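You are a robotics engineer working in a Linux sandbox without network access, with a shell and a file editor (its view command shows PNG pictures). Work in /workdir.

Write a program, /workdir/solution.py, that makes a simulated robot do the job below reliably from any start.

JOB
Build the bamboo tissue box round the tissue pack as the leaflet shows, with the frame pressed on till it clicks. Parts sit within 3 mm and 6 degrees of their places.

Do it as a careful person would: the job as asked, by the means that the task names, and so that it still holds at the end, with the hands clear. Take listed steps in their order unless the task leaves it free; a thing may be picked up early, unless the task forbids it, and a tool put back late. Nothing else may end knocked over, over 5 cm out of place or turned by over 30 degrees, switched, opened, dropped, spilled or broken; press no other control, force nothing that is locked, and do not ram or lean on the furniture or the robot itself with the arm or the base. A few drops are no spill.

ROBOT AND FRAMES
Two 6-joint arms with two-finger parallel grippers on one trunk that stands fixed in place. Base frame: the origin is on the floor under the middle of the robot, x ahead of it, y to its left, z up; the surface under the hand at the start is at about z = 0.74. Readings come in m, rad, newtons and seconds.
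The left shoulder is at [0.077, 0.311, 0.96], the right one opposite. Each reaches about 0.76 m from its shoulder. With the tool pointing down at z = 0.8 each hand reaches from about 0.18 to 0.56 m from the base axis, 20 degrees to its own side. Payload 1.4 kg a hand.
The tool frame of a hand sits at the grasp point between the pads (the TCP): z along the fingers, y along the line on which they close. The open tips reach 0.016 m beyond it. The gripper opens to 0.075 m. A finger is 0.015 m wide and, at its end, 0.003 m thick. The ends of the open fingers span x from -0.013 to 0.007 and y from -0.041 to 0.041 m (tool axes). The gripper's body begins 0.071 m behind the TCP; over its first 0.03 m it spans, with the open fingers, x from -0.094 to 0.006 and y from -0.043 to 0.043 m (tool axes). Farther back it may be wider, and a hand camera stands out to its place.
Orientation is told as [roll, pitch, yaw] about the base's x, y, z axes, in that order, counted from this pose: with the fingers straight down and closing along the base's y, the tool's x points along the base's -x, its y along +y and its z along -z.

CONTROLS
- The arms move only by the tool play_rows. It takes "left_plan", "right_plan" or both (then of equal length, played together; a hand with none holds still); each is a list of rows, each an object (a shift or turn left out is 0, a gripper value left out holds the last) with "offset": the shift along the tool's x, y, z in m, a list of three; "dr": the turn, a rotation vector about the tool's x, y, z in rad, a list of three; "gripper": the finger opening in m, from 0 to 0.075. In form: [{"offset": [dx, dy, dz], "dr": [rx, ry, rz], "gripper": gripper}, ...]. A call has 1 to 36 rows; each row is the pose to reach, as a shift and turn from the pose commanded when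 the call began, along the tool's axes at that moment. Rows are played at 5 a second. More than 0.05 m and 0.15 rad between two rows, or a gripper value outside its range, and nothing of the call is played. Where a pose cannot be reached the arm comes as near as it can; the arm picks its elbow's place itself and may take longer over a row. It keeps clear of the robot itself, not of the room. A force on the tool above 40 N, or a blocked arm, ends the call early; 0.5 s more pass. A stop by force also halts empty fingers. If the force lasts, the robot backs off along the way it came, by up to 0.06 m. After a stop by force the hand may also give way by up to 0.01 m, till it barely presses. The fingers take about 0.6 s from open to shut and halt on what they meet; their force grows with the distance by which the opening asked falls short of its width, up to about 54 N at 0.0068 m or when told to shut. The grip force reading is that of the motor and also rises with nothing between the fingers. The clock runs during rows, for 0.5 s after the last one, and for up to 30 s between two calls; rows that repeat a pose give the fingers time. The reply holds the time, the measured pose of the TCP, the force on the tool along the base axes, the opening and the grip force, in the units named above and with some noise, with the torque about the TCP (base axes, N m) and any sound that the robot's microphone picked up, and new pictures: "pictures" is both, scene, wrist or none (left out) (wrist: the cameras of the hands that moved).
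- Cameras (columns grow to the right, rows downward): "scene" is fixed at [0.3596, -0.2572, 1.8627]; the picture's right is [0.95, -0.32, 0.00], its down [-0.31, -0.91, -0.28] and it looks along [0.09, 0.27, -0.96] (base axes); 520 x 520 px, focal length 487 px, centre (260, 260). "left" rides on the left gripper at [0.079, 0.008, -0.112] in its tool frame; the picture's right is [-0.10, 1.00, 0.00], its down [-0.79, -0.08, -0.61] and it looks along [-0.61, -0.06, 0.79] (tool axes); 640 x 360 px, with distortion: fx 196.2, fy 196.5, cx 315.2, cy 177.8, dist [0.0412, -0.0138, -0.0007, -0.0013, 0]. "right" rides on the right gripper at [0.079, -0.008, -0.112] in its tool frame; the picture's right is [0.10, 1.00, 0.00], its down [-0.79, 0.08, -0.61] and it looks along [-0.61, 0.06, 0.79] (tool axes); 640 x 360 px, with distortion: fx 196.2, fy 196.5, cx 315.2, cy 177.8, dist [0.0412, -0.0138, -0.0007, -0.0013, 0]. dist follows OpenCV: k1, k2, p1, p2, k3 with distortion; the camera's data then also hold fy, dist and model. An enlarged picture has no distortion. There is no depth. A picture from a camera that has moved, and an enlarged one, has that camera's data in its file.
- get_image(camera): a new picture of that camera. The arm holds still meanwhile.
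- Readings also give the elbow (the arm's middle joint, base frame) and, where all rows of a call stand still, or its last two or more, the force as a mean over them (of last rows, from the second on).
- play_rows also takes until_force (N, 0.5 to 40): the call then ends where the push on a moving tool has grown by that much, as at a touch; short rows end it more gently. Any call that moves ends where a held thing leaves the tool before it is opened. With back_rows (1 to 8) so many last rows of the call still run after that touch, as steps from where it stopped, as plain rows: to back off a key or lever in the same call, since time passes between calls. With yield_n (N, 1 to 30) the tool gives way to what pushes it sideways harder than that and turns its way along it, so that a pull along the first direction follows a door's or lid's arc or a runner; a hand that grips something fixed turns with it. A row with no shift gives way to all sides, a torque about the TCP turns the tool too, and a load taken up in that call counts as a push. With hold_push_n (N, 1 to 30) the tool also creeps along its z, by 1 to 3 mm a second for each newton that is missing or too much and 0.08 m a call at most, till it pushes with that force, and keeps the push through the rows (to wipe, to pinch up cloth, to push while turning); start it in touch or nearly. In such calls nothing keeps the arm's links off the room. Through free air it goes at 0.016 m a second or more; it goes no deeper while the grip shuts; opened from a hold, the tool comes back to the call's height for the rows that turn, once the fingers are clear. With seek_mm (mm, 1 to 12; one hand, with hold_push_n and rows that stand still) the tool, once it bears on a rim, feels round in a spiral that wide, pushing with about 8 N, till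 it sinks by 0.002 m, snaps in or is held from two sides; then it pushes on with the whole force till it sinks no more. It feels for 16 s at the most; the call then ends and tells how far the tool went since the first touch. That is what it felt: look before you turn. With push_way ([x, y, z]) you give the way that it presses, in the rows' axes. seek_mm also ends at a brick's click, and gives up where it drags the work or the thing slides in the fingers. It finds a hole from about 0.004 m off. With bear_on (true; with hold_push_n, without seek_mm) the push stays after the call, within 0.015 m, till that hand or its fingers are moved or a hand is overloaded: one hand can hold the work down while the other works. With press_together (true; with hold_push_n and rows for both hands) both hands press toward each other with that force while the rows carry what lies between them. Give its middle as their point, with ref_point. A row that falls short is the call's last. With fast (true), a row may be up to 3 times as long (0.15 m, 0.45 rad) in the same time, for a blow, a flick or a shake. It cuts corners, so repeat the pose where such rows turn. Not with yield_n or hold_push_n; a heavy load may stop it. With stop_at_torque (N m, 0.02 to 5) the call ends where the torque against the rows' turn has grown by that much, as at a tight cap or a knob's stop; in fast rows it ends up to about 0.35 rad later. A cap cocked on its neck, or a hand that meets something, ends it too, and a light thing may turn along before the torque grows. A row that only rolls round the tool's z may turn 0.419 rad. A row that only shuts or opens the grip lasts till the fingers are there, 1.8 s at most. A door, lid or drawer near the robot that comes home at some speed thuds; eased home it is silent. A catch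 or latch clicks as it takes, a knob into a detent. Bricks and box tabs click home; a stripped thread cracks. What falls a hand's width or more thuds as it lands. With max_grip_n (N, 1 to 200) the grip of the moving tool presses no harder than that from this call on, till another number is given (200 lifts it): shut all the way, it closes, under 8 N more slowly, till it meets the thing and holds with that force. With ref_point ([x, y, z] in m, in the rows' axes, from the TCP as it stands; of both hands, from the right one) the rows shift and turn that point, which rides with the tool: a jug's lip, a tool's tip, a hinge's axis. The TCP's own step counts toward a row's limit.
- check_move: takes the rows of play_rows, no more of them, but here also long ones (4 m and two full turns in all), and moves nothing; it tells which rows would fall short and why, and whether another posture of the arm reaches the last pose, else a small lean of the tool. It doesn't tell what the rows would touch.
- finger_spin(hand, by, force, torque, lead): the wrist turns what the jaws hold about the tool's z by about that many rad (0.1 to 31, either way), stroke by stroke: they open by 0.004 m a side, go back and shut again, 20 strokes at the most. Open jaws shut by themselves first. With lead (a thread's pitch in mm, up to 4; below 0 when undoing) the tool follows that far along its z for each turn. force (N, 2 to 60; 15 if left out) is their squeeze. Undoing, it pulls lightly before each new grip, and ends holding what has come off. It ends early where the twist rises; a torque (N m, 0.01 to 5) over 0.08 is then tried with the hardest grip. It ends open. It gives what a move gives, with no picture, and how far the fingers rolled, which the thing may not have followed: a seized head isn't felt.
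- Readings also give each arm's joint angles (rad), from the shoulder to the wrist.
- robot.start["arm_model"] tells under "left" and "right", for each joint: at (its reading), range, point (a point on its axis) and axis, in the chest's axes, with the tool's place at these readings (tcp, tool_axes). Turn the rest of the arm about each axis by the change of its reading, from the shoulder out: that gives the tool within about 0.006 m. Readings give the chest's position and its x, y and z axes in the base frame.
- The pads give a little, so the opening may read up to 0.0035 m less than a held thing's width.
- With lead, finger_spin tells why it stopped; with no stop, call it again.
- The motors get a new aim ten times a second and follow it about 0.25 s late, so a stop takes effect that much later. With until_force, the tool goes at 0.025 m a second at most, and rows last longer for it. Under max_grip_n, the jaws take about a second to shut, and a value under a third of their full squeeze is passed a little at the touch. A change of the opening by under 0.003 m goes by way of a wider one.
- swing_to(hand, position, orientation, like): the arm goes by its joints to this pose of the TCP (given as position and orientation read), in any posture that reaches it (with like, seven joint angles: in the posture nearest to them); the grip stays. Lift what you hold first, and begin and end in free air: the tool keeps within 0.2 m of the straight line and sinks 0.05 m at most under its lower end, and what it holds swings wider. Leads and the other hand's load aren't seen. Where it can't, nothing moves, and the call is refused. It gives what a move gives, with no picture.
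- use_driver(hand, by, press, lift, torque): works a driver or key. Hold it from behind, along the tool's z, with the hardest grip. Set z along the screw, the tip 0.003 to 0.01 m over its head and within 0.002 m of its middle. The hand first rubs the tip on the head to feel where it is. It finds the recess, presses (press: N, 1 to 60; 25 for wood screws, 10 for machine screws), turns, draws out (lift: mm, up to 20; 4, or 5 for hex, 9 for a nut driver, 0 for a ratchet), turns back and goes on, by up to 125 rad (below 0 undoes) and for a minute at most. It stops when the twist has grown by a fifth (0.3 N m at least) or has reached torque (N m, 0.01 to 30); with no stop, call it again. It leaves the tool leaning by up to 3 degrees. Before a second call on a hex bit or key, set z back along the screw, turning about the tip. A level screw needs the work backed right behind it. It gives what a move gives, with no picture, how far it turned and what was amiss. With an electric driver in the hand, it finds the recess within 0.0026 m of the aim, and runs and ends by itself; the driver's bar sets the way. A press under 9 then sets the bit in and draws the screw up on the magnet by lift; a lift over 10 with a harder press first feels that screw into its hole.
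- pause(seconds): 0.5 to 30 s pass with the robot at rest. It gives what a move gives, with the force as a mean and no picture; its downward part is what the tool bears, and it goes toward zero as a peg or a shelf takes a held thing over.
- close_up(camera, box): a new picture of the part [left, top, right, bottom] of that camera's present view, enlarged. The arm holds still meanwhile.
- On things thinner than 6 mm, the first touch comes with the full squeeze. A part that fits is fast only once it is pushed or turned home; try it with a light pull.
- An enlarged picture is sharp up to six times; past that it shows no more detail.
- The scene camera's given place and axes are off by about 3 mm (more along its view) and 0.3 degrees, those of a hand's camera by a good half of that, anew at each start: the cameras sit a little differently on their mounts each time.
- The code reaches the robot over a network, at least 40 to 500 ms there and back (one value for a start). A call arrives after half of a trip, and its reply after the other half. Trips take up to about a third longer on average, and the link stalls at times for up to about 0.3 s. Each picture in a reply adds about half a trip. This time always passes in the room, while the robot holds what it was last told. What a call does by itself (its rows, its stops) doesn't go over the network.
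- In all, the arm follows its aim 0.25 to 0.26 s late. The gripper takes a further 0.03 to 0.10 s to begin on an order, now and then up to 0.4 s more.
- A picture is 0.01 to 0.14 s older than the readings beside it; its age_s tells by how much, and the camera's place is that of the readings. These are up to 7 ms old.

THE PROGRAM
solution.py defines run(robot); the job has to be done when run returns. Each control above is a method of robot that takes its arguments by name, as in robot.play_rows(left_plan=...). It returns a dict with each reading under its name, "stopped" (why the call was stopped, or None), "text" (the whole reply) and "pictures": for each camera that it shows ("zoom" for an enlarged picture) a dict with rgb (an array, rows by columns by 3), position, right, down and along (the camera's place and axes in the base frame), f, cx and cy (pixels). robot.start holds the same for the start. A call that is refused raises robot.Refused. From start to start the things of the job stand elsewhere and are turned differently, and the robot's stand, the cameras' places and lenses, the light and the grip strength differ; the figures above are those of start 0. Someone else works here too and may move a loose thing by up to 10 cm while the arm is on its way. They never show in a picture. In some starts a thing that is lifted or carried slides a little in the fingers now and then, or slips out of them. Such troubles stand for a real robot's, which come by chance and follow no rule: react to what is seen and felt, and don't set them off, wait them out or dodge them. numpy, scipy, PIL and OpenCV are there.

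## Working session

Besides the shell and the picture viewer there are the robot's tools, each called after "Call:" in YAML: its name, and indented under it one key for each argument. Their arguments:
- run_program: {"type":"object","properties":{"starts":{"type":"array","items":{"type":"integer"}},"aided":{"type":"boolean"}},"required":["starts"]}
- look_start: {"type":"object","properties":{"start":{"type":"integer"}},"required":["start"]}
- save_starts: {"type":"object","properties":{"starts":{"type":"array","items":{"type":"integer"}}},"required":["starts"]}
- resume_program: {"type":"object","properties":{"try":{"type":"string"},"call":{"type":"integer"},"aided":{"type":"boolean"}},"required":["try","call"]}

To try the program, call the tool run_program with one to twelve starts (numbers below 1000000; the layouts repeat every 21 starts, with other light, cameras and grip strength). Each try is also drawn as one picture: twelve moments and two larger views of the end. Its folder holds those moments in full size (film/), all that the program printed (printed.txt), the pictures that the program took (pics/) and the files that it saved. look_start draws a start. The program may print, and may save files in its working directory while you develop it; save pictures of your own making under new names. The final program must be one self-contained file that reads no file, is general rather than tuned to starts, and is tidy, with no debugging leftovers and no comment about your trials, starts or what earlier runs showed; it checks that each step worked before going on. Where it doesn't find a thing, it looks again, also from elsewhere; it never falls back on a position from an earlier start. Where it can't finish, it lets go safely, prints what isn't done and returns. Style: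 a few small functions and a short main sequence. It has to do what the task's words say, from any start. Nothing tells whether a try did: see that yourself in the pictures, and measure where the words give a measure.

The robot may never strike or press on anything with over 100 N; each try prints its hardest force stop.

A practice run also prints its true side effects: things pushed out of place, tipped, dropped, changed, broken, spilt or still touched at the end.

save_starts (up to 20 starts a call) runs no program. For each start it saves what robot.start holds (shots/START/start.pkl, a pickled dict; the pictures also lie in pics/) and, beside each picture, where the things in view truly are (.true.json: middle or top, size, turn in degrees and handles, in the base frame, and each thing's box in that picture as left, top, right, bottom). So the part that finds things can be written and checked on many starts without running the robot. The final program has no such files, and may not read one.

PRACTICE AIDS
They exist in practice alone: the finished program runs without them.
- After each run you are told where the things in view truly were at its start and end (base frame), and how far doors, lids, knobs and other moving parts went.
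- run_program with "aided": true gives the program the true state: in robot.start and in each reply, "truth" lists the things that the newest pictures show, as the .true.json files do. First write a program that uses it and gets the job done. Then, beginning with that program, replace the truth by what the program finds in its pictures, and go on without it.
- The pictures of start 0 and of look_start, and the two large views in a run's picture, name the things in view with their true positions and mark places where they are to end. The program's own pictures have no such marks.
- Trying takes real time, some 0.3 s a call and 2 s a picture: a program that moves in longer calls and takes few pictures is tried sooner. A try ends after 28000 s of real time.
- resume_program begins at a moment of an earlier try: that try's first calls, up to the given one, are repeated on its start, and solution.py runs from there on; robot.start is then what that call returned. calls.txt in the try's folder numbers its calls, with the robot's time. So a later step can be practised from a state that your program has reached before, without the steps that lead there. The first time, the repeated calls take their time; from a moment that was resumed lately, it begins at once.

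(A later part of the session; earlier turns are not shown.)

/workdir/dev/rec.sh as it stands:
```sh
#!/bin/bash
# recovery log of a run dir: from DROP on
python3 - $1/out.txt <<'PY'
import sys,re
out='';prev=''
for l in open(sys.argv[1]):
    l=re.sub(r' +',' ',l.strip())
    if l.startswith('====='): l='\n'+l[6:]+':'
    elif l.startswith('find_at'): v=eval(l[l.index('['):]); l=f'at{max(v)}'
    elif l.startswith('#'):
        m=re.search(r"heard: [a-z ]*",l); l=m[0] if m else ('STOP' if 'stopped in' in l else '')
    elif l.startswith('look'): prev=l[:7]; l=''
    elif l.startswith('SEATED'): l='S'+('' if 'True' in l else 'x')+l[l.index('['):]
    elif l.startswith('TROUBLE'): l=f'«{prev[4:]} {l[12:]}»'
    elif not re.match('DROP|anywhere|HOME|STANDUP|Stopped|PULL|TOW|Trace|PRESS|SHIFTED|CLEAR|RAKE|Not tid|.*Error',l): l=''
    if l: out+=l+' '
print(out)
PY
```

Call:
run_program:
  starts: [112,113,114,115,116,117,118,119,120,125,130,132]

```text
start 112: the program ran to its end; ended at 1892 s after 975 calls; force stops 142, the hardest at 50 N; side effects: kit panel3 is still touched; picture: runs/030_start112/film.png
truly, at the start (base frame, m): floor board middle [0.396, 0.004, 0.751], turned -155.0 degrees; grooved post middle [0.444, 0.332, 0.794], turned -75.0 degrees; grooved post middle [0.458, 0.279, 0.794], turned 15.0 degrees; grooved post middle [0.473, 0.226, 0.794], turned 15.0 degrees; grooved post middle [0.487, 0.173, 0.794], turned 105.0 degrees; short panel middle [0.457, -0.237, 0.783], turned -70.0 degrees; short panel middle [0.496, -0.222, 0.783], turned -70.0 degrees; long panel middle [0.536, -0.208, 0.783], turned -70.0 degrees; long panel middle [0.575, -0.193, 0.783], turned -70.0 degrees; tissue pack middle [0.604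, -0.031, 0.765], turned 96.0 degrees; press plate middle [0.72, 0.333, 0.745], turned -80.0 degrees; slotted lid middle [0.755, 0.088, 0.747], turned -57.0 degrees; box frame middle [0.753, -0.174, 0.746], turned 88.0 degrees; post stand middle [0.466, 0.252, 0.749], turned -75.0 degrees; panel rack middle [0.516, -0.215, 0.75], turned -70.0 degrees
truly, at the end (base frame, m): floor board middle [0.3, 0.002, 0.751], turned -135.0 degrees; grooved post middle [0.289, -0.078, 0.792], turned -135.0 degrees; grooved post middle [0.31, 0.082, 0.792], turned 47.0 degrees; grooved post middle [0.38, 0.013, 0.792], turned -45.0 degrees; grooved post middle [0.22, -0.009, 0.792], turned 135.0 degrees; short panel middle [0.254, -0.043, 0.793], turned 136.0 degrees; short panel middle [0.345, 0.047, 0.793], turned 135.0 degrees; long panel middle [0.334, -0.032, 0.793], turned -135.0 degrees; long panel middle [0.314, -0.224, 0.82], turned -26.0 degrees; tissue pack middle [0.299, 0.003, 0.781], turned -135.0 degrees; press plate middle [0.3, 0.002, 0.811], turned 45.0 degrees; slotted lid middle [0.671, 0.061, 0.747], turned -43.0 degrees; box frame middle [0.753, -0.174, 0.746], turned 88.0 degrees; panel rack middle [0.389, -0.209, 0.75], turned -55.0 degrees

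start 113: the program ran to its end; ended at 983 s after 523 calls; force stops 0; side effects: none; picture: runs/030_start113/film.png
truly, at the start (base frame, m): floor board middle [0.734, 0.1, 0.751], turned 27.0 degrees; grooved post middle [0.496, 0.303, 0.794], turned -97.0 degrees; grooved post middle [0.49, 0.248, 0.794], turned -7.0 degrees; grooved post middle [0.483, 0.193, 0.794], turned -7.0 degrees; grooved post middle [0.476, 0.139, 0.794], turned 83.0 degrees; short panel middle [0.492, -0.158, 0.783], turned -110.0 degrees; short panel middle [0.531, -0.172, 0.783], turned -110.0 degrees; long panel middle [0.571, -0.187, 0.783], turned -110.0 degrees; long panel middle [0.61, -0.201, 0.783], turned -110.0 degrees; tissue pack middle [0.576, 0.363, 0.765], turned -95.0 degrees; press plate middle [0.374, -0.01, 0.745], turned 161.0 degrees; slotted lid middle [0.751, -0.166, 0.747], turned -26.0 degrees; box frame middle [0.449, -0.389, 0.746], turned -109.0 degrees; post stand middle [0.486, 0.221, 0.749], turned -97.0 degrees
truly, at the end (base frame, m): floor board middle [0.3, -0.002, 0.751], turned 45.0 degrees; grooved post middle [0.221, -0.013, 0.792], turned 135.0 degrees; grooved post middle [0.31, 0.078, 0.792], turned 47.0 degrees; grooved post middle [0.38, 0.01, 0.792], turned -45.0 degrees; grooved post middle [0.29, -0.081, 0.792], turned -135.0 degrees; short panel middle [0.255, -0.046, 0.793], turned 135.0 degrees; short panel middle [0.346, 0.044, 0.793], turned 135.0 degrees; long panel middle [0.335, -0.035, 0.793], turned -135.0 degrees; long panel middle [0.266, 0.033, 0.793], turned -135.0 degrees; tissue pack middle [0.3, -0.001, 0.781], turned -135.0 degrees; press plate middle [0.299, -0.001, 0.811], turned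 -135.0 degrees; slotted lid middle [0.3, -0.001, 0.844], turned 46.0 degrees; box frame middle [0.3, -0.002, 0.837], turned -135.0 degrees

start 114: the program ran to its end; ended at 940 s after 534 calls; force stops 0; side effects: none; picture: runs/030_start114/film.png
truly, at the start (base frame, m): floor board middle [0.519, 0.055, 0.751], turned -9.0 degrees; grooved post middle [0.391, 0.372, 0.794], turned -108.0 degrees; grooved post middle [0.373, 0.32, 0.794], turned -18.0 degrees; grooved post middle [0.356, 0.268, 0.794], turned -18.0 degrees; grooved post middle [0.339, 0.215, 0.794], turned 72.0 degrees; short panel middle [0.469, -0.148, 0.783], turned -93.0 degrees; short panel middle [0.511, -0.15, 0.783], turned -93.0 degrees; long panel middle [0.553, -0.152, 0.783], turned -93.0 degrees; long panel middle [0.595, -0.155, 0.783], turned -93.0 degrees; tissue pack middle [0.704, 0.236, 0.765], turned -89.0 degrees; press plate middle [0.669, 0.443, 0.745], turned 174.0 degrees; slotted lid middle [0.566, 0.249, 0.747], turned 65.0 degrees; box frame middle [0.486, -0.352, 0.746], turned -141.0 degrees; panel rack middle [0.532, -0.151, 0.75], turned -93.0 degrees; post stand middle [0.365, 0.294, 0.749], turned -108.0 degrees
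truly, at the end (base frame, m): floor board middle [0.294, 0.002, 0.751], turned 45.0 degrees; grooved post middle [0.214, -0.008, 0.792], turned 134.0 degrees; grooved post middle [0.305, 0.082, 0.792], turned 45.0 degrees; grooved post middle [0.375, 0.012, 0.793], turned -45.0 degrees; grooved post middle [0.284, -0.077, 0.792], turned -135.0 degrees; short panel middle [0.249, -0.043, 0.793], turned 135.0 degrees; short panel middle [0.339, 0.048, 0.793], turned 135.0 degrees; long panel middle [0.33, -0.032, 0.793], turned 45.0 degrees; long panel middle [0.26, 0.037, 0.793], turned 45.0 degrees; tissue pack middle [0.294, 0.003, 0.781], turned 45.0 degrees; press plate middle [0.295, 0.003, 0.811], turned 45.0 degrees; slotted lid middle [0.295, 0.003, 0.844], turned 45.0 degrees; box frame middle [0.294, 0.002, 0.837], turned -135.0 degrees

start 115: the program ran to its end; ended at 735 s after 432 calls; force stops 0; side effects: none; picture: runs/030_start115/film.png
truly, at the start (base frame, m): floor board middle [0.36, 0.062, 0.751], turned -177.0 degrees; grooved post middle [0.37, 0.327, 0.794], turned -65.0 degrees; grooved post middle [0.393, 0.277, 0.794], turned 25.0 degrees; grooved post middle [0.416, 0.227, 0.794], turned 25.0 degrees; grooved post middle [0.439, 0.177, 0.794], turned 115.0 degrees; short panel middle [0.452, -0.095, 0.783], turned -90.0 degrees; short panel middle [0.494, -0.095, 0.783], turned -90.0 degrees; long panel middle [0.536, -0.095, 0.783], turned -90.0 degrees; long panel middle [0.578, -0.095, 0.783], turned -90.0 degrees; tissue pack middle [0.6, 0.29, 0.765], turned -84.0 degrees; press plate middle [0.643, 0.446, 0.745], turned 46.0 degrees; slotted lid middle [0.552, 0.065, 0.747], turned -105.0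 degrees; box frame middle [0.486, -0.279, 0.746], turned 83.0 degrees; post stand middle [0.405, 0.252, 0.749], turned -65.0 degrees
truly, at the end (base frame, m): floor board middle [0.298, 0.002, 0.751], turned -135.0 degrees; grooved post middle [0.287, -0.078, 0.792], turned -135.0 degrees; grooved post middle [0.378, 0.012, 0.792], turned -46.0 degrees; grooved post middle [0.308, 0.081, 0.792], turned 47.0 degrees; grooved post middle [0.218, -0.009, 0.792], turned 134.0 degrees; short panel middle [0.253, -0.044, 0.793], turned 135.0 degrees; short panel middle [0.343, 0.047, 0.793], turned 136.0 degrees; long panel middle [0.332, -0.033, 0.793], turned -135.0 degrees; long panel middle [0.263, 0.035, 0.793], turned -135.0 degrees; tissue pack middle [0.297, 0.001, 0.781], turned 45.0 degrees; press plate middle [0.299, 0.001, 0.811], turned -135.0 degrees; slotted lid middle [0.298, 0.002, 0.844], turned -135.0 degrees; box frame middle [0.298, 0.002, 0.837], turned 45.0 degrees

start 116: the program ran to its end; ended at 799 s after 474 calls; force stops 0; side effects: none; picture: runs/030_start116/film.png
truly, at the start (base frame, m): floor board middle [0.372, 0.042, 0.751], turned 107.0 degrees; grooved post middle [0.398, 0.44, 0.794], turned -95.0 degrees; grooved post middle [0.393, 0.385, 0.794], turned -5.0 degrees; grooved post middle [0.388, 0.33, 0.794], turned -5.0 degrees; grooved post middle [0.384, 0.275, 0.794], turned 85.0 degrees; short panel middle [0.501, -0.084, 0.783], turned -85.0 degrees; short panel middle [0.543, -0.08, 0.783], turned -85.0 degrees; long panel middle [0.584, -0.076, 0.783], turned -85.0 degrees; long panel middle [0.626, -0.073, 0.783], turned -85.0 degrees; tissue pack middle [0.527, 0.404, 0.765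], turned -11.0 degrees; press plate middle [0.686, 0.436, 0.745], turned 125.0 degrees; slotted lid middle [0.557, 0.188, 0.747], turned -13.0 degrees; box frame middle [0.607, -0.268, 0.746], turned -162.0 degrees; post stand middle [0.391, 0.357, 0.749], turned -95.0 degrees; panel rack middle [0.564, -0.078, 0.75], turned -85.0 degrees
truly, at the end (base frame, m): floor board middle [0.301, 0.007, 0.751], turned -135.0 degrees; grooved post middle [0.221, -0.003, 0.792], turned 135.0 degrees; grooved post middle [0.312, 0.087, 0.792], turned 46.0 degrees; grooved post middle [0.381, 0.017, 0.792], turned -46.0 degrees; grooved post middle [0.29, -0.073, 0.792], turned -135.0 degrees; short panel middle [0.255, -0.037, 0.793], turned -45.0 degrees; short panel middle [0.346, 0.053, 0.793], turned 135.0 degrees; long panel middle [0.335, -0.027, 0.793], turned -135.0 degrees; tissue pack middle [0.301, 0.007, 0.781], turned 45.0 degrees; press plate middle [0.301, 0.008, 0.811], turned -135.0 degrees; slotted lid middle [0.301, 0.006, 0.844], turned 45.0 degrees; box frame middle [0.301, 0.007, 0.837], turned -135.0 degrees

start 117: the program ran to its end; ended at 872 s after 598 calls; force stops 0; side effects: none; picture: runs/030_start117/film.png
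truly, at the start (base frame, m): floor board middle [0.322, -0.024, 0.751], turned 163.0 degrees; grooved post middle [0.49, 0.313, 0.794], turned -75.0 degrees; grooved post middle [0.504, 0.26, 0.794], turned 15.0 degrees; grooved post middle [0.518, 0.206, 0.794], turned 15.0 degrees; grooved post middle [0.532, 0.153, 0.794], turned 105.0 degrees; short panel middle [0.488, -0.199, 0.783], turned -88.0 degrees; short panel middle [0.53, -0.197, 0.783], turned -88.0 degrees; long panel middle [0.572, -0.195, 0.783], turned -88.0 degrees; long panel middle [0.614, -0.194, 0.783], turned -88.0 degrees; tissue pack middle [0.665, 0.329, 0.765], turned 145.0 degrees; press plate middle [0.503, 0.452, 0.745], turned 81.0 degrees; slotted lid middle [0.621, 0.013, 0.747], turned -101.0 degrees; box frame middle [0.614, -0.364, 0.746], turned -84.0 degrees; post stand middle [0.511, 0.233, 0.749], turned -75.0 degrees; panel rack middle [0.551, -0.196, 0.75], turned -88.0 degrees
truly, at the end (base frame, m): floor board middle [0.299, 0.005, 0.751], turned -135.0 degrees; grooved post middle [0.288, -0.075, 0.792], turned -134.0 degrees; grooved post middle [0.379, 0.015, 0.792], turned -45.0 degrees; grooved post middle [0.31, 0.085, 0.792], turned 45.0 degrees; grooved post middle [0.219, -0.006, 0.792], turned 135.0 degrees; short panel middle [0.254, -0.04, 0.793], turned 135.0 degrees; short panel middle [0.344, 0.05, 0.793], turned 135.0 degrees; long panel middle [0.49, -0.206, 0.79], turned -88.0 degrees; long panel middle [0.613, -0.194, 0.783], turned -88.0 degrees; tissue pack middle [0.299, 0.004, 0.781], turned 45.0 degrees; press plate middle [0.298, 0.004, 0.811], turned 45.0 degrees; slotted lid middle [0.621, 0.013, 0.747], turned -101.0 degrees; box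 frame middle [0.614, -0.364, 0.746], turned -84.0 degrees

start 118: the program ran to its end; ended at 888 s after 464 calls; force stops 0; side effects: none; picture: runs/030_start118/film.png
truly, at the start (base frame, m): floor board middle [0.468, -0.092, 0.751], turned 14.0 degrees; grooved post middle [0.456, 0.193, 0.794], turned -58.0 degrees; grooved post middle [0.485, 0.146, 0.794], turned 32.0 degrees; grooved post middle [0.514, 0.099, 0.794], turned 32.0 degrees; grooved post middle [0.542, 0.052, 0.794], turned 122.0 degrees; short panel middle [0.435, -0.258, 0.783], turned -87.0 degrees; short panel middle [0.477, -0.255, 0.783], turned -87.0 degrees; long panel middle [0.519, -0.253, 0.783], turned -87.0 degrees; long panel middle [0.561, -0.251, 0.783], turned -87.0 degrees; tissue pack middle [0.383, 0.368, 0.765], turned 2.0 degrees; press plate middle [0.724, 0.08, 0.745], turned -92.0 degrees; slotted lid middle [0.71, 0.363, 0.747], turned -59.0 degrees; box frame middle [0.57, -0.418, 0.746], turned -15.0 degrees; post stand middle [0.499, 0.123, 0.749], turned -58.0 degrees; panel rack middle [0.498, -0.254, 0.75], turned -87.0 degrees
truly, at the end (base frame, m): floor board middle [0.295, 0.01, 0.751], turned 45.0 degrees; grooved post middle [0.285, -0.07, 0.792], turned -135.0 degrees; grooved post middle [0.375, 0.02, 0.792], turned -46.0 degrees; grooved post middle [0.306, 0.09, 0.792], turned 46.0 degrees; grooved post middle [0.216, -0.001, 0.792], turned 135.0 degrees; short panel middle [0.251, -0.036, 0.793], turned 135.0 degrees; short panel middle [0.341, 0.055, 0.793], turned 135.0 degrees; long panel middle [0.33, -0.024, 0.793], turned 45.0 degrees; long panel middle [0.261, 0.044, 0.793], turned 45.0 degrees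; tissue pack middle [0.294, 0.009, 0.781], turned 45.0 degrees; press plate middle [0.294, 0.009, 0.811], turned 45.0 degrees; slotted lid middle [0.295, 0.009, 0.844], turned 45.0 degrees; box frame middle [0.295, 0.01, 0.837], turned 45.0 degrees

start 119: the program ran to its end; ended at 1139 s after 525 calls; force stops 0; side effects: none; picture: runs/030_start119/film.png
truly, at the start (base frame, m): floor board middle [0.385, -0.03, 0.751], turned 101.0 degrees; grooved post middle [0.465, 0.427, 0.794], turned -90.0 degrees; grooved post middle [0.465, 0.372, 0.794], turned 0.0 degrees; grooved post middle [0.465, 0.317, 0.794], turned 0.0 degrees; grooved post middle [0.465, 0.262, 0.794], turned 90.0 degrees; short panel middle [0.537, -0.106, 0.783], turned -60.0 degrees; short panel middle [0.574, -0.085, 0.783], turned -60.0 degrees; long panel middle [0.61, -0.064, 0.783], turned -60.0 degrees; long panel middle [0.647, -0.043, 0.783], turned -60.0 degrees; tissue pack middle [0.422, 0.159, 0.765], turned 140.0 degrees; press plate middle [0.546, 0.309, 0.745], turned 88.0 degrees; slotted lid middle [0.649, 0.379, 0.747], turned -88.0 degrees; box frame middle [0.549, -0.305, 0.746], turned 20.0 degrees; post stand middle [0.465, 0.345, 0.749], turned -90.0 degrees; panel rack middle [0.592, -0.074, 0.75], turned -60.0 degrees
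truly, at the end (base frame, m): floor board middle [0.297, 0.008, 0.751], turned 45.0 degrees; grooved post middle [0.308, 0.088, 0.792], turned 44.0 degrees; grooved post middle [0.287, -0.073, 0.792], turned -135.0 degrees; grooved post middle [0.377, 0.018, 0.792], turned -45.0 degrees; grooved post middle [0.217, -0.003, 0.792], turned 135.0 degrees; short panel middle [0.343, 0.053, 0.793], turned -45.0 degrees; short panel middle [0.252, -0.037, 0.793], turned 135.0 degrees; long panel middle [0.262, 0.043, 0.793], turned -135.0 degrees; long panel middle [0.333, -0.026, 0.793], turned -135.0 degrees; tissue pack middle [0.297, 0.007, 0.781], turned 45.0 degrees; press plate middle [0.298, 0.008, 0.811], turned -135.0 degrees; slotted lid middle [0.298, 0.008, 0.844], turned -135.0 degrees; box frame middle [0.297, 0.008, 0.837], turned 45.0 degrees

start 120: the program ran to its end; ended at 371 s after 168 calls; force stops 0; side effects: none; picture: runs/030_start120/film.png
truly, at the start (base frame, m): floor board middle [0.478, -0.103, 0.751], turned -151.0 degrees; grooved post middle [0.52, 0.195, 0.794], turned -78.0 degrees; grooved post middle [0.532, 0.141, 0.794], turned 12.0 degrees; grooved post middle [0.544, 0.087, 0.794], turned 12.0 degrees; grooved post middle [0.556, 0.034, 0.794], turned 102.0 degrees; short panel middle [0.394, -0.307, 0.783], turned -79.0 degrees; short panel middle [0.436, -0.298, 0.783], turned -79.0 degrees; long panel middle [0.477, -0.29, 0.783], turned -79.0 degrees; long panel middle [0.518, -0.282, 0.783], turned -79.0 degrees; tissue pack middle [0.678, -0.037, 0.765], turned 49.0 degrees; press plate middle [0.278, 0.019, 0.745], turned -54.0 degrees; slotted lid middle [0.752, 0.171, 0.747],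 turned -106.0 degrees; box frame middle [0.43, -0.457, 0.746], turned 177.0 degrees; panel rack middle [0.456, -0.294, 0.75], turned -79.0 degrees; post stand middle [0.538, 0.114, 0.749], turned -78.0 degrees
truly, at the end (base frame, m): floor board middle [0.478, -0.103, 0.751], turned -151.0 degrees; grooved post middle [0.52, 0.195, 0.794], turned -78.0 degrees; grooved post middle [0.532, 0.141, 0.794], turned 12.0 degrees; grooved post middle [0.544, 0.087, 0.794], turned 12.0 degrees; grooved post middle [0.556, 0.034, 0.794], turned 102.0 degrees; short panel middle [0.394, -0.307, 0.783], turned -79.0 degrees; short panel middle [0.436, -0.298, 0.783], turned -79.0 degrees; long panel middle [0.477, -0.29, 0.783], turned -79.0 degrees; long panel middle [0.518, -0.282, 0.783], turned -79.0 degrees; tissue pack middle [0.678, -0.037, 0.765], turned 49.0 degrees; press plate middle [0.278, 0.019, 0.745], turned -54.0 degrees; slotted lid middle [0.752, 0.171, 0.747], turned -106.0 degrees; box frame middle [0.43, -0.457, 0.746], turned 177.0 degrees

start 125: the program ran to its end; ended at 795 s after 476 calls; force stops 0; side effects: none; picture: runs/030_start125/film.png
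truly, at the start (base frame, m): floor board middle [0.555, 0.115, 0.751], turned 175.0 degrees; grooved post middle [0.414, 0.321, 0.794], turned -97.0 degrees; grooved post middle [0.407, 0.266, 0.794], turned -7.0 degrees; grooved post middle [0.4, 0.212, 0.794], turned -7.0 degrees; grooved post middle [0.393, 0.157, 0.794], turned 83.0 degrees; short panel middle [0.464, -0.118, 0.783], turned -95.0 degrees; short panel middle [0.506, -0.122, 0.783], turned -95.0 degrees; long panel middle [0.548, -0.125, 0.783], turned -95.0 degrees; long panel middle [0.59, -0.129, 0.783], turned -95.0 degrees; tissue pack middle [0.694, -0.008, 0.765], turned -1.0 degrees; press plate middle [0.591, 0.352, 0.745], turned -179.0 degrees; slotted lid middle [0.761, 0.178, 0.747], turned -89.0 degrees; box frame middle [0.477, -0.349, 0.746], turned 21.0 degrees; panel rack middle [0.527, -0.124, 0.75], turned -95.0 degrees; post stand middle [0.403, 0.239, 0.749], turned -97.0 degrees
truly, at the end (base frame, m): floor board middle [0.307, 0.0, 0.751], turned -135.0 degrees; grooved post middle [0.227, -0.011, 0.792], turned 135.0 degrees; grooved post middle [0.317, 0.081, 0.792], turned 45.0 degrees; grooved post middle [0.387, 0.012, 0.792], turned -45.0 degrees; grooved post middle [0.297, -0.079, 0.792], turned -134.0 degrees; short panel middle [0.261, -0.045, 0.793], turned 135.0 degrees; short panel middle [0.351, 0.046, 0.793], turned 136.0 degrees; long panel middle [0.342, -0.033, 0.793], turned -135.0 degrees; long panel middle [0.272, 0.035, 0.793], turned -135.0 degrees; tissue pack middle [0.307, 0.0, 0.781], turned 46.0 degrees; press plate middle [0.307, 0.0, 0.811], turned -135.0 degrees; slotted lid middle [0.307, 0.001, 0.844], turned 45.0 degrees; box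 frame middle [0.307, 0.0, 0.837], turned 45.0 degrees

start 130: the program ran to its end; ended at 834 s after 517 calls; force stops 0; side effects: none; picture: runs/030_start130/film.png
truly, at the start (base frame, m): floor board middle [0.432, 0.122, 0.751], turned -53.0 degrees; grooved post middle [0.524, 0.434, 0.794], turned -84.0 degrees; grooved post middle [0.53, 0.38, 0.794], turned 6.0 degrees; grooved post middle [0.536, 0.325, 0.794], turned 6.0 degrees; grooved post middle [0.542, 0.27, 0.794], turned 96.0 degrees; short panel middle [0.558, -0.085, 0.783], turned -115.0 degrees; short panel middle [0.596, -0.103, 0.783], turned -115.0 degrees; long panel middle [0.634, -0.121, 0.783], turned -115.0 degrees; long panel middle [0.672, -0.139, 0.783], turned -115.0 degrees; tissue pack middle [0.394, 0.316, 0.765], turned -4.0 degrees; press plate middle [0.71, 0.482, 0.745], turned 139.0 degrees; slotted lid middle [0.631, 0.074, 0.747], turned -107.0 degrees; box frame middle [0.504, -0.316, 0.746], turned -98.0 degrees; post stand middle [0.533, 0.352, 0.749], turned -84.0 degrees
truly, at the end (base frame, m): floor board middle [0.296, -0.004, 0.751], turned 45.0 degrees; grooved post middle [0.286, -0.083, 0.792], turned -135.0 degrees; grooved post middle [0.376, 0.007, 0.792], turned -45.0 degrees; grooved post middle [0.307, 0.077, 0.792], turned 45.0 degrees; grooved post middle [0.216, -0.014, 0.792], turned 135.0 degrees; short panel middle [0.251, -0.048, 0.793], turned -45.0 degrees; short panel middle [0.341, 0.042, 0.793], turned -46.0 degrees; long panel middle [0.33, -0.038, 0.793], turned -135.0 degrees; long panel middle [0.262, 0.032, 0.793], turned -135.0 degrees; tissue pack middle [0.297, -0.004, 0.781], turned 45.0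 degrees; press plate middle [0.295, -0.004, 0.811], turned -135.0 degrees; slotted lid middle [0.296, -0.004, 0.844], turned -135.0 degrees; box frame middle [0.296, -0.004, 0.837], turned -135.0 degrees

start 132: the program ran to its end; ended at 739 s after 409 calls; force stops 0; side effects: none; picture: runs/030_start132/film.png
truly, at the start (base frame, m): floor board middle [0.368, -0.034, 0.751], turned -152.0 degrees; grooved post middle [0.444, 0.27, 0.794], turned -103.0 degrees; grooved post middle [0.431, 0.217, 0.794], turned -13.0 degrees; grooved post middle [0.419, 0.163, 0.794], turned -13.0 degrees; grooved post middle [0.406, 0.11, 0.794], turned 77.0 degrees; short panel middle [0.412, -0.275, 0.783], turned -76.0 degrees; short panel middle [0.453, -0.265, 0.783], turned -76.0 degrees; long panel middle [0.493, -0.255, 0.783], turned -76.0 degrees; long panel middle [0.534, -0.245, 0.783], turned -76.0 degrees; tissue pack middle [0.645, 0.097, 0.765], turned 43.0 degrees; press plate middle [0.604, 0.245, 0.745], turned -12.0 degrees; slotted lid middle [0.623, -0.041, 0.747], turned -22.0 degrees; box frame middle [0.423, -0.499, 0.746], turned -74.0 degrees; post stand middle [0.425, 0.19, 0.749], turned -103.0 degrees; panel rack middle [0.473, -0.26, 0.75], turned -76.0 degrees
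truly, at the end (base frame, m): floor board middle [0.303, -0.003, 0.751], turned -135.0 degrees; grooved post middle [0.223, -0.014, 0.792], turned 135.0 degrees; grooved post middle [0.313, 0.077, 0.792], turned 45.0 degrees; grooved post middle [0.383, 0.008, 0.792], turned -45.0 degrees; grooved post middle [0.292, -0.083, 0.792], turned -135.0 degrees; short panel middle [0.258, -0.048, 0.793], turned 136.0 degrees; short panel middle [0.349, 0.043, 0.793], turned 135.0 degrees; long panel middle [0.337, -0.038, 0.793], turned 45.0 degrees; long panel middle [0.269, 0.032, 0.793], turned 45.0 degrees; tissue pack middle [0.302, -0.003, 0.781], turned 45.0 degrees; press plate middle [0.302, -0.004, 0.811], turned 45.0 degrees; slotted lid middle [0.302, -0.003, 0.844], turned 46.0 degrees; box frame middle [0.303, -0.003, 0.837], turned 45.0 degrees
```

```bash
cd /workdir; for s in 112 117 120; do echo "#### $s"; cat runs/030_start$s/printed.txt | head -5; dev/rec.sh runs/030_start$s | cut -c1-1500; done
```

```text
#### 112
STOP 
pack: PULL right [-85.97 -23.03 0. ] 0.75 S[-0.7 0.2 0.3 -0.3 0.1 -0.1] 
post: RAKE lid (array([-95.63, -25.62, 0. ]), 0.92) S[ 0. -0.1 -0.3 -0.6 0.3 -0. ] 
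post: S[ 1.6 0. -2.2 -0.4 -0.4 -0. ] 
post: S[-0.1 0.1 -0.9 0.2 -0.1 0. ] 
post: S[-0.1 0.7 -1.2 0.1 -0.2 0.6] 
plate: PULL left [-90.8 -24.33 0. ] 0.8 PULL left [-88. 0. 0.] 0.55 S[-0.1 -0.2 -0.2 1. 0.2 0. ] 
short: S[-0.1 0.7 1.2 0.3 -0. -0.1] 
short: S[ 0.2 1. 0.6 -0.1 -0.1 -0.2] 
long: S[ 0.3 0.6 -0.1 0.1 0.1 0.2] 
long: S[ 0.8 -0.6 0.2 0.2 0.4 0. ] STOP STOP STOP «093 board is not where it was» 
long: SHIFTED long «094 way is out of reach» 
long: «094 ay up» 
long: «094 ay up» 
long: «094 ay up» 
long: «094 ay up» Stopped, as no way up. Not done: fit long 2 of 2, fit the frame, press the frame home, fit the lid. STOP STOP SHIFTED long STOP STOP STOP SHIFTED long STOP STOP STOP STOP STOP STOP STOP «099 long does not go in» STOP STOP STOP STOP STOP STOP STOP STOP STOP STOP STOP STOP STOP STOP SHIFTED rack STOP STOP STOP «104 long does not go in» STOP STOP STOP STOP STOP STOP STOP STOP STOP SHIFTED rack STOP STOP STOP STOP STOP STOP STOP SHIFTED rack STOP STOP STOP STOP SHIFTED rack STOP STOP «109 long does not go in» STOP «109 ped in row 20 (right hand): the force on the tool passed its limit at 40 N (the readings are from after the stop); the commanded pose is now the measured one» STOP STOP STOP STOP STOP STOP STOP SHIFTED rack STOP STOP STOP STOP STOP SHIFTED rack STOP STOP STOP STOP STOP SHIFTED rack STOP STOP «114 long does not go in» Not tidied up, as the long does not go in. STOP STOP STOP STOP STOP STOP STOP STOP STOP STOP STOP STOP STOP STOP STOP STOP STOP SHIFTED rack STOP STOP STOP STOP SHIFTED rack STOP STOP STOP STOP STOP STOP «119 long does not go in» STOP «119 ped in row 18 (right hand): the force on the tool passed its limit at 40 N (the readings are from after the stop); the commanded pose is now the measured one» STOP «119 ped in row 18 (right hand):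 the force on the tool passed its limit at 40 N (the readings are from after the stop); the commanded pose is now the measured one» STOP STOP STOP STOP STOP STOP STOP STOP STOP STOP STOP STOP STOP SHIFTED r
#### 117
STOP 
pack: S[-0.7 -0.6 0.1 0.1 0. -0.1] 
post: S[ 0.8 -0.4 -0.7 -0.6 0.5 -0.3] 
post: S[ 0.3 -0.5 -1.3 -0.7 -0. 0.2] 
post: S[ 0.8 0.4 0.7 0.4 -0.8 -0.1] 
post: S[-0.1 0.2 -1.8 0.4 -0.2 0.2] 
plate: S[ 0. 0.2 -0.6 0.1 0.1 0.2] 
short: S[ 0.2 -0. -0.9 0.1 -0. -0.2] 
short: S[ 0.4 0.2 -0.1 -0. -0. -0.5] 
long: S[ 0.3 -2.8 -0. -2. -0.4 3.6] S[ 1.1 0.4 -1.2 -2.8 0.1 0. ] «078 long does not go in» 
long: «083 long does not go in» 
long: «088 long does not go in» 
long: «093 long does not go in» Stopped, as the long does not go in. Not done: fit long 1 of 2, fit long 2 of 2, fit the frame, press the frame home, fit the lid. Sx[-0. -0. 0. 0. 0. 0.] Sx[-0. -0. 0. 0. 0. 0.] «097 long does not sit in its place» at(0.49, 10) at(0.27, 7) at(0.65, 14) anywhere long 24.4 0.65 [ 494.56 -215.12 749.51] True anywhere long 13.9 0.32 [ 590.62 -183.05 762.55] True anywhere long 11.5 0.32 [ 512.13 -216.59 761.77] True anywhere long 11.2 0.3 [ 518.38 -188.85 759.25] True anywhere long 8.7 0.49 [268.62 31.59 803.61] True 
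#### 120
«010 found: plate» «010 found: plate» «010 found: plate» «010 found: plate» Stopped, as not found: plate. Not done: find the kit, lay the floor board, fit the pack, fit post 1 of 4, fit post 2 of 4, fit post 3 of 4, fit post 4 of 4, fit the plate, fit short 1 of 2, fit short 2 of 2, fit long 1 of 2, fit long 2 of 2, fit the frame, press the frame home, fit the lid. 
```

```bash
cd /workdir; for s in 113 114 115 116 118 119 125 130 132; do echo "#### $s"; grep -E '^(TROUBLE|SHIFTED|PULL|TOW|RAKE|CLEAR|PRESS|Stopped|The frame)' runs/030_start$s/out.txt | cut -c1-120| tr '\n' ';'; grep -c 'heard: ' runs/030_start$s/out.txt; done; python3 dev/tries.py 'runs/030*' 3
```

```text
#### 113
CLEAR plate [ 0.38 -0.2 ];PULL left [-66.47  66.47   0.  ] 0.6;TROUBLE the pack has been moved;RAKE lid None;RAKE lid None;RAKE lid None;RAKE lid None;TROUBLE the plate slipped out;PULL right [-52.33 -52.33   0.  ] 0.8;1
#### 114
PULL left [-37.    64.09   0.  ] 0.8;PULL left [-34.   -58.89   0.  ] 0.75;PULL left [-19.15  71.48   0.  ] 0.75;PULL left [-13.72  51.19   0.  ] 0.55;TROUBLE the pack is not where it was;PULL left [-51.19  13.72   0.  ] 0.75;TOW right [-43.5  11.6   0.    0.    0.    0. ];TOW back right [39.3 -9.8 -0.   0.   0.   0. ];1
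#### 115
PULL left [-51.19  13.72   0.  ] 0.55;1
#### 116
PULL left [-94.   0.   0.] 0.75;TOW right [-86.9 -23.3   0.    0.    0.    0. ];TOW back right [80.2 20.8 -0.   0.   0.   0. ];1
#### 118
RAKE plate (array([-85.74,  49.5 ,   0.  ]), 0.8);PULL left [-62.23  62.23   0.  ] 0.55;1
#### 119
TROUBLE the plate slipped out;2
#### 125
PULL left [-90.8   24.33   0.  ] 0.8;1
#### 130
TROUBLE the pack is not where it was;PULL left [-66.47 -66.47   0.  ] 0.8;SHIFTED long;1
#### 132
1
('frame', 'board') [(1, 9)] drift sd [0.6 0.4 0.1]
('lid', 'board') [(1, 9)] drift sd [0.7 0.7 0.1]
('long', 'board') [(1, 17), (2, 1), (3, 2), (12, 4)] drift sd [1.6 0.5 0.1]
('long', 'rack') [(1, 8), (2, 3), (12, 7)] drift sd [4.  2.7 0.2]
('pack', 'board') [(1, 9), (2, 2)] drift sd [0.5 0.5 0.1]
('plate', 'board') [(1, 10), (2, 1)] drift sd [0.5 0.6 0.1]
('post', 'board') [(1, 41), (2, 2), (7, 1)] drift sd [0.6 0.5 0.1]
('post', 'stand') [(1, 1)] drift sd [0. 0. 0.]
('short', 'board') [(1, 22)] drift sd [0.4 0.7 0.1]
('short', 'rack') [(1, 1)] drift sd [0. 0. 0.]
('030_start112', 'long', 'board', False)
    o[0. 0.] b[-0.5 -0. ] a[-0.8 -0.2] 0 | o[ 0.8 -0.4] b[ 1.  -0.2] a[0.3 0.2] 1 | o[0.3 0.5] b[-0.3  0. ] a[-0.6 -0.6] 1
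('030_start112', 'long', 'rack', False)
    o[0. 0.] b[-3.4  0.1] a[-11.6  -1. ] 43 | o[ 1.5 -0.1] b[-14.6   0.8] a[-16.7  -3.2] 16 | o[ 6.2 -0.4] b[-9.7  0.1] a[-10.7  -2.2] 18 | o[ 8.6 -0.5] b[0.5 0. ] a[-0.6 -2.9] 10 | o[ 8.9 -0.5] b[3.7 0.1] a[ 2.6 -3.3] 9 | o[ 8.3 -0.6] b[4.8 0.2] a[ 3.2 -4. ] 9 | o[ 7.6 -0.6] b[ 3.8 -4.1] a[-2.4 -1.4] 24 | o[ 7.2 -0.1] b[ 1.1 -4.6] a[-6.6 -3.2] 24
('030_start112', 'long', 'rack', False)
    o[0. 0.] b[-7.1 -3.4] a[-8.7 -3.4] 48 | o[3.3 1.6] b[-20.6 -14.4] a[-25.7 -20.7] 55 | o[10.1  6.4] b[ -6.8 -11.8] a[-13.7 -20.5] 33 | o[11.7  9.3] b[-21.1 -31.8] a[-25.3 -37.3] 39 | o[15.9 15.6] b[-27.  -34.3] a[-28.4 -37.8] 41 | o[20.4 21.3] b[-0.8 -1.6] a[-1.4 -2.5] 28 | o[20.5 21.5] b[ -3.1 -13.5] a[ -5.4 -15.1] 26 | o[20.8 23.2] b[-3.4 -9.2] a[-11.4 -18.9] 35
('030_start112', 'long', 'rack', False)
    o[0. 0.] b[-6.1  4. ] a[-8.5  3.4] 49 | o[ 2.8 -2.1] b[-18.2  -1.3] a[-19.3  -4. ] 40 | o[ 8.8 -1.7] b[-28.5  -7.9] a[-35.2 -11.3] 45 | o[15.8  0.2] b[-40.8  -3.4] a[-41.8  -9.9] 60 | o[24.   0.9] b[-17.1 -16.4] a[-17. -18.] 45 | o[26.8  3.6] b[-26.3 -22.9] a[-35.2 -29.3] 63 | o[30.5  6.9] b[-5.8 -0.5] a[-6.1 -2.1] 37 | o[31.2  6.9] b[-3.7 -2.1] a[-13.1  -5.2] 44
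('030_start112', 'long', 'rack', False)
    o[0. 0.] b[-2.7 -1.6] a[-4.7 -2.1] 33 | o[1.1 0.7] b[-12.4  -4.2] a[-17.3  -6.3] 38 | o[5.2 2.1] b[-28.2 -13.3] a[-28.9 -14.9] 37 | o[12.1  5.4] b[-21.7  -1.7] a[-31.2  -4.8] 45 | o[16.4  5.7] b[-34.6  -8.7] a[-39.5 -13.5] 49 | o[22.2  7.1] b[-10.4 -18.8] a[-11.  -20.3] 36 | o[23.6  9.8] b[-18.4  -5.3] a[-25.6 -10.8] 47 | o[25.9 10.4] b[-14.2 -10.8] a[-14.2 -12.1] 40
('030_start112', 'long', 'rack', False)
    o[0. 0.] b[-4.3 -4.5] a[-3.9 -0.7] 30 | o[1.9 2.2] b[-7.9 -1.4] a[-10.4  -2.8] 33 | o[4.5 2.6] b[-22.2  -6.5] a[-29.7  -9.6] 40 | o[10.   4.2] b[-40.   -2.9] a[-44.1  -7.6] 56 | o[17.9  4.8] b[-24.4 -14.6] a[-34.9 -19.8] 55 | o[21.9  7.2] b[-36.9 -24. ] a[-43.8 -30.7] 60 | o[27.2 10.6] b[-14.1  -0.2] a[-23.2  -4.5] 48 | o[28.9 10.6] b[-21.6  -7. ] a[-25.5 -10.2] 47
('030_start112', 'long', 'rack', False)
    o[0. 0.] b[-9.8 -6.8] a[-12.8  -9. ] 48 | o[4.7 3.3] b[-30.  -21.7] a[-23.3 -23.9] 33 | o[14.6 10.5] b[-14.  -12.4] a[-23.7 -19.7] 35 | o[18.  13.6] b[-25.8 -21.5] a[-27.9 -22.1] 40 | o[23.1 17.9] b[-6.7 -4.1] a[-8.4 -5.2] 31 | o[24.2 18.5] b[-5.  -0.4] a[-15.4  -8.6] 36 | o[24.9 18.6] b[-13.1 -17. ] a[-21.2 -23.8] 40 | o[26.5 20.7] b[-5.5 -7. ] a[-7.  -7.2] 32
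('030_start112', 'long', 'rack', False)
    o[0. 0.] b[-3.8  0.2] a[-6.  -0.6] 34 | o[ 2.1 -0.2] b[-10.3  -3.8] a[-12.6  -1.9] 37 | o[5.6 1. ] b[-18.9  -4.2] a[-25.8  -6.7] 42 | o[10.3  2.1] b[-29.2  -1. ] a[-38.6  -4.8] 55 | o[16.2  2.2] b[-22.8 -10.4] a[-23.4 -11.9] 43 | o[20.  4.] b[-33.5 -14.2] a[-42.5 -18.7] 59 | o[24.9  6. ] b[-15.4  -1.3] a[-16.1  -2.9] 38 | o[26.8  6.1] b[-9.7 -2.8] a[-18.8  -4.4] 44
('030_start114', 'post', 'board', True)
    o[0. 0.] b[-0.2  0.4] a[-1.5 -0.5] 6 | o[ 0.4 -0.6] b[ 1. -0.] a[ 0.7 -0.4] 7 | o[-0.9 -0.8] b[ 0.1 -0.5] a[-0.7 -0.6] 6 | o[-1.5 -0.6] b[-1.7  0.3] a[-1.9  0.3] 6 | o[-0.6 -1.7] b[-0.1 -0.8] a[-0.4 -0.6] 6 | o[-0.1  1.2] b[-0.4  1.6] a[0.  2.1] 6 | o[-0.6 -2.7] b[ 0.4 -2. ] a[-0.  -2.2] 1
('030_start117', 'long', 'board', False)
    o[0. 0.] b[0.5 1.5] a[2.4 1.6] 5 | o[-0.2 -0.8] b[0.3 0.9] a[0.5 0.3] 5 | o[-0.5 -1.2] b[-0.4  0.6] a[0.1 0.3] 6 | o[-0.7 -1.5] b[-0.7  0.4] a[-0.7  0.6] 5 | o[-0.2 -1.7] b[-0.3  0.5] a[0.3 0.5] 5 | o[-0.1 -1.8] b[-0.3  0. ] a[0.6 0.1] 5 | o[ 0.1 -2. ] b[ 0.5 -0.7] a[ 0.8 -1. ] 5 | o[-0.2 -1.8] b[-0.3 -0.6] a[ 0.4 -0.6] 5
('030_start117', 'long', 'board', False)
    o[0. 0.] b[-0.5  1.6] a[0.1 1.3] 5 | o[ 0.2 -0.9] b[-0.5 -0.4] a[0.2 0.5] 5 | o[ 0.7 -0.4] b[ 1.  -0.1] a[1.7 0.4] 5 | o[ 0.8 -0.2] b[ 0.8 -0.1] a[1.9 1. ] 5 | o[ 0.1 -0. ] b[-0.   0.8] a[0.9 0.4] 5 | o[ 0.1 -0.2] b[0.1 0.8] a[0.6 1.5] 5 | o[-0.  -1.5] b[ 0.5 -0.4] a[ 0.8 -0.2] 5 | o[-0.5 -0.5] b[-0.9  0.8] a[0.1 1. ] 5
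('030_start117', 'long', 'board', False)
    o[0. 0.] b[-0.7  0.5] a[0.7 0.3] 5 | o[ 0.2 -0.4] b[-0.8  1. ] a[-0.6  0.5] 5 | o[ 0.4 -0.8] b[-0.2  0.3] a[0.7 0.9] 5 | o[ 0.8 -1.2] b[-0.6 -0. ] a[ 0.7 -0.3] 4 | o[ 0.9 -1.4] b[0.8 0.4] a[0.6 0.1] 5 | o[ 0.7 -1.5] b[0.1 0. ] a[1.1 0.1] 4 | o[ 0.1 -1.6] b[-0.4 -1.1] a[-0.2 -1. ] 5 | o[ 0.7 -1.5] b[0.4 0.3] a[1.1 0.4] 5
('030_start117', 'long', 'board', False)
    o[0. 0.] b[-0.1  2.1] a[0.1 1.8] 5 | o[ 0.  -1.1] b[-0.7 -0.2] a[-0.1  0.2] 5 | o[ 0.6 -0.7] b[-0.3 -0.1] a[ 0.4 -0.4] 5 | o[ 0.6 -0.3] b[-0.1 -0.1] a[ 0.2 -0.1] 4 | o[ 0.6 -0.2] b[ 0.  -0.1] a[0.5 0.2] 4 | o[0.  0.1] b[-0.6  2.2] a[0.6 1.6] 4 | o[ 0.  -0.1] b[-1.   0.3] a[0.4 0.5] 4 | o[ 0.4 -1.7] b[-0.1 -0.7] a[ 0.5 -0.4] 4
('030_start130', 'long', 'board', True)
    o[0. 0.] b[ 0.7 -0.7] a[-7.7 -2.8] 6 | o[-0.   0.6] b[-0.8  0.4] a[-0.2 -0.2] 3 | o[0.  0.2] b[ 0.2 -0.6] a[-0.6 -0.8] 2
```

```bash
cd /workdir; grep -v '^    #' runs/030_start120/out.txt | cut -c1-200 | head -60; ls runs/030_start120 | grep -v look
```

```text
search frame [0.97] [0.98]
search lid [0.95] [0.83]
search stand [0.92] [0.92]
grooves [0.76 0.84 0.93 0.85]
grooves [0.84 0.76 0.86 0.93]
grooves [0.78 0.71 0.81 0.86]
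grooves [0.91 0.81 0.68 0.77]
search rack [0.4  0.37 0.91 0.37] [0.95 0.85]
search board [0.97 0.42] [0.95]
search plate [0.97] [0.66]
search pack [0.88] [0.98]
SURVEY missing ['plate'] []
search plate [0.96] [0.59]
SURVEY missing ['plate'] []
fingers left 0.59 [-0.52 -2.7  -0.2 ] [-0.4 -0.1  0.1 -0.1 -0.1  0.1]
  look001 l tool [ 2.2 -6.3  0.7 -0.1 -4.3 -0.8] | stand 0.96/66 [ 0.7 -0.2  0.  -0.  -0.  -0.2]
fingers left 0.53 [-0.47 -2.67 -0.14] [ 0.3  0.6  0.1  0.  -0.   0.1]
  look002 l tool [-4.6 -1.5 -0.9  0.1 -0.1  0.2] | board 0.94/90 [ 0.6 -0.1 -0.   0.   0.  -0.3]
fingers left 0.86 [-0.5  -2.66 -0.17] [ 0.8  0.1  0.2  0.  -0.   0. ]
  look003 l tool [-1.2  0.1  2.8 -0.1 -0.1 -0.3] | stand 0.96/57 [ 0.1  0.6  0.  -0.  -0.   0.1]
  look004 l tool [ 0.2  0.5  0.6 -0.  -0.3  0.2] | board 0.86/84 [ 0.  -0.5  0.  -0.  -0.  -0. ]
  look005 l tool [-1.5 -0.4 -1.2  0.  -0.2 -0.1] | stand 0.96/44 [-1.3  0.  -0.  -0.  -0.   0.1]
SURVEY missing ['plate'] []
SURVEY missing ['plate'] []
SURVEY missing ['plate'] []
fingers right 0.74 [-2.07  0.03  1.6 ] [-0.1 -0.1 -0.6 -0.1  0.1  0. ]
  look006 r tool [ 0.7 -3.7  0.2 -0.3 -1.8 -1. ] | rack 0.98/81 [-0.3  0.   0.  -0.  -0.   0.1]
  look007 r tool [ 0.6 -0.2 -1.2 -0.2  0.2 -0.1] | frame 0.91/144 [0.2 0.3 0.  0.  0.  0.1]
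  look008 r tool [-2.1 -0.4  3.5 -0.  -0.2  0.1] | rack 0.93/68 [ 0.2  0.2  0.  -0.  -0.   0.1]
  look009 r tool [ 0.3  1.7 -1.9  0.1  0.1 -0.3] | frame 0.94/135 [ 0.6  0.   0.  -0.   0.  -0.2]
  look010 r tool [ 0.4 -0.7 -0.4  0.  -0.2 -0. ] | rack 0.97/88 [-1.  -0.   0.  -0.   0.   0.2]
search plate [0.44] [0.07]
SURVEY missing ['plate'] []
SURVEY missing ['plate'] []
search plate [0.39] [0.08]
SURVEY missing ['plate'] []
TROUBLE not found: plate
still frame 0.97 [-0.1  0.1  0.   0.   0.   0.1]
still lid 0.95 [-0.8 -0.2  0.   0.   0.   0.2]
still stand 0.94 [-0.3 -0.4  0.  -0.  -0.  -0.2]
still rack 0.9 [ 0.3 -0.1  0.  -0.  -0.  -0.1]
still board 0.97 [ 0.2  1.4  0.   0.   0.  -0.3]
still pack 0.88 [-0.4  0.5  0.   0.   0.  -0.1]
search plate [0.97] [0.66]
SURVEY missing ['plate'] []
search plate [0.96] [0.6]
SURVEY missing ['plate'] []
SURVEY missing ['plate'] []
SURVEY missing ['plate'] []
SURVEY missing ['plate'] []
search plate [0.46] [0.08]
SURVEY missing ['plate'] []
SURVEY missing ['plate'] []
search plate [0.38] [0.09]
SURVEY missing ['plate'] []
TROUBLE not found: plate
still frame 0.97 [-0.1  0.1  0.   0.   0.   0.1]
still lid 0.95 [-0.8 -0.2  0.   0.   0.   0.2]
still stand 0.94 [-0.3 -0.4  0.  -0.  -0.  -0.2]
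still rack 0.9 [ 0.3 -0.2  0.  -0.  -0.  -0.1]
calls.txt
film
film.png
out.txt
pics
printed.txt
scene109.pkl
scene109.png
scene113.pkl
scene113.png
scene139.pkl
scene139.png
scene143.pkl
scene143.png
scene15.pkl
scene15.png
scene5.pkl
scene5.png
scene79.pkl
scene79.png
scene83.pkl
scene83.png
solution.py
```

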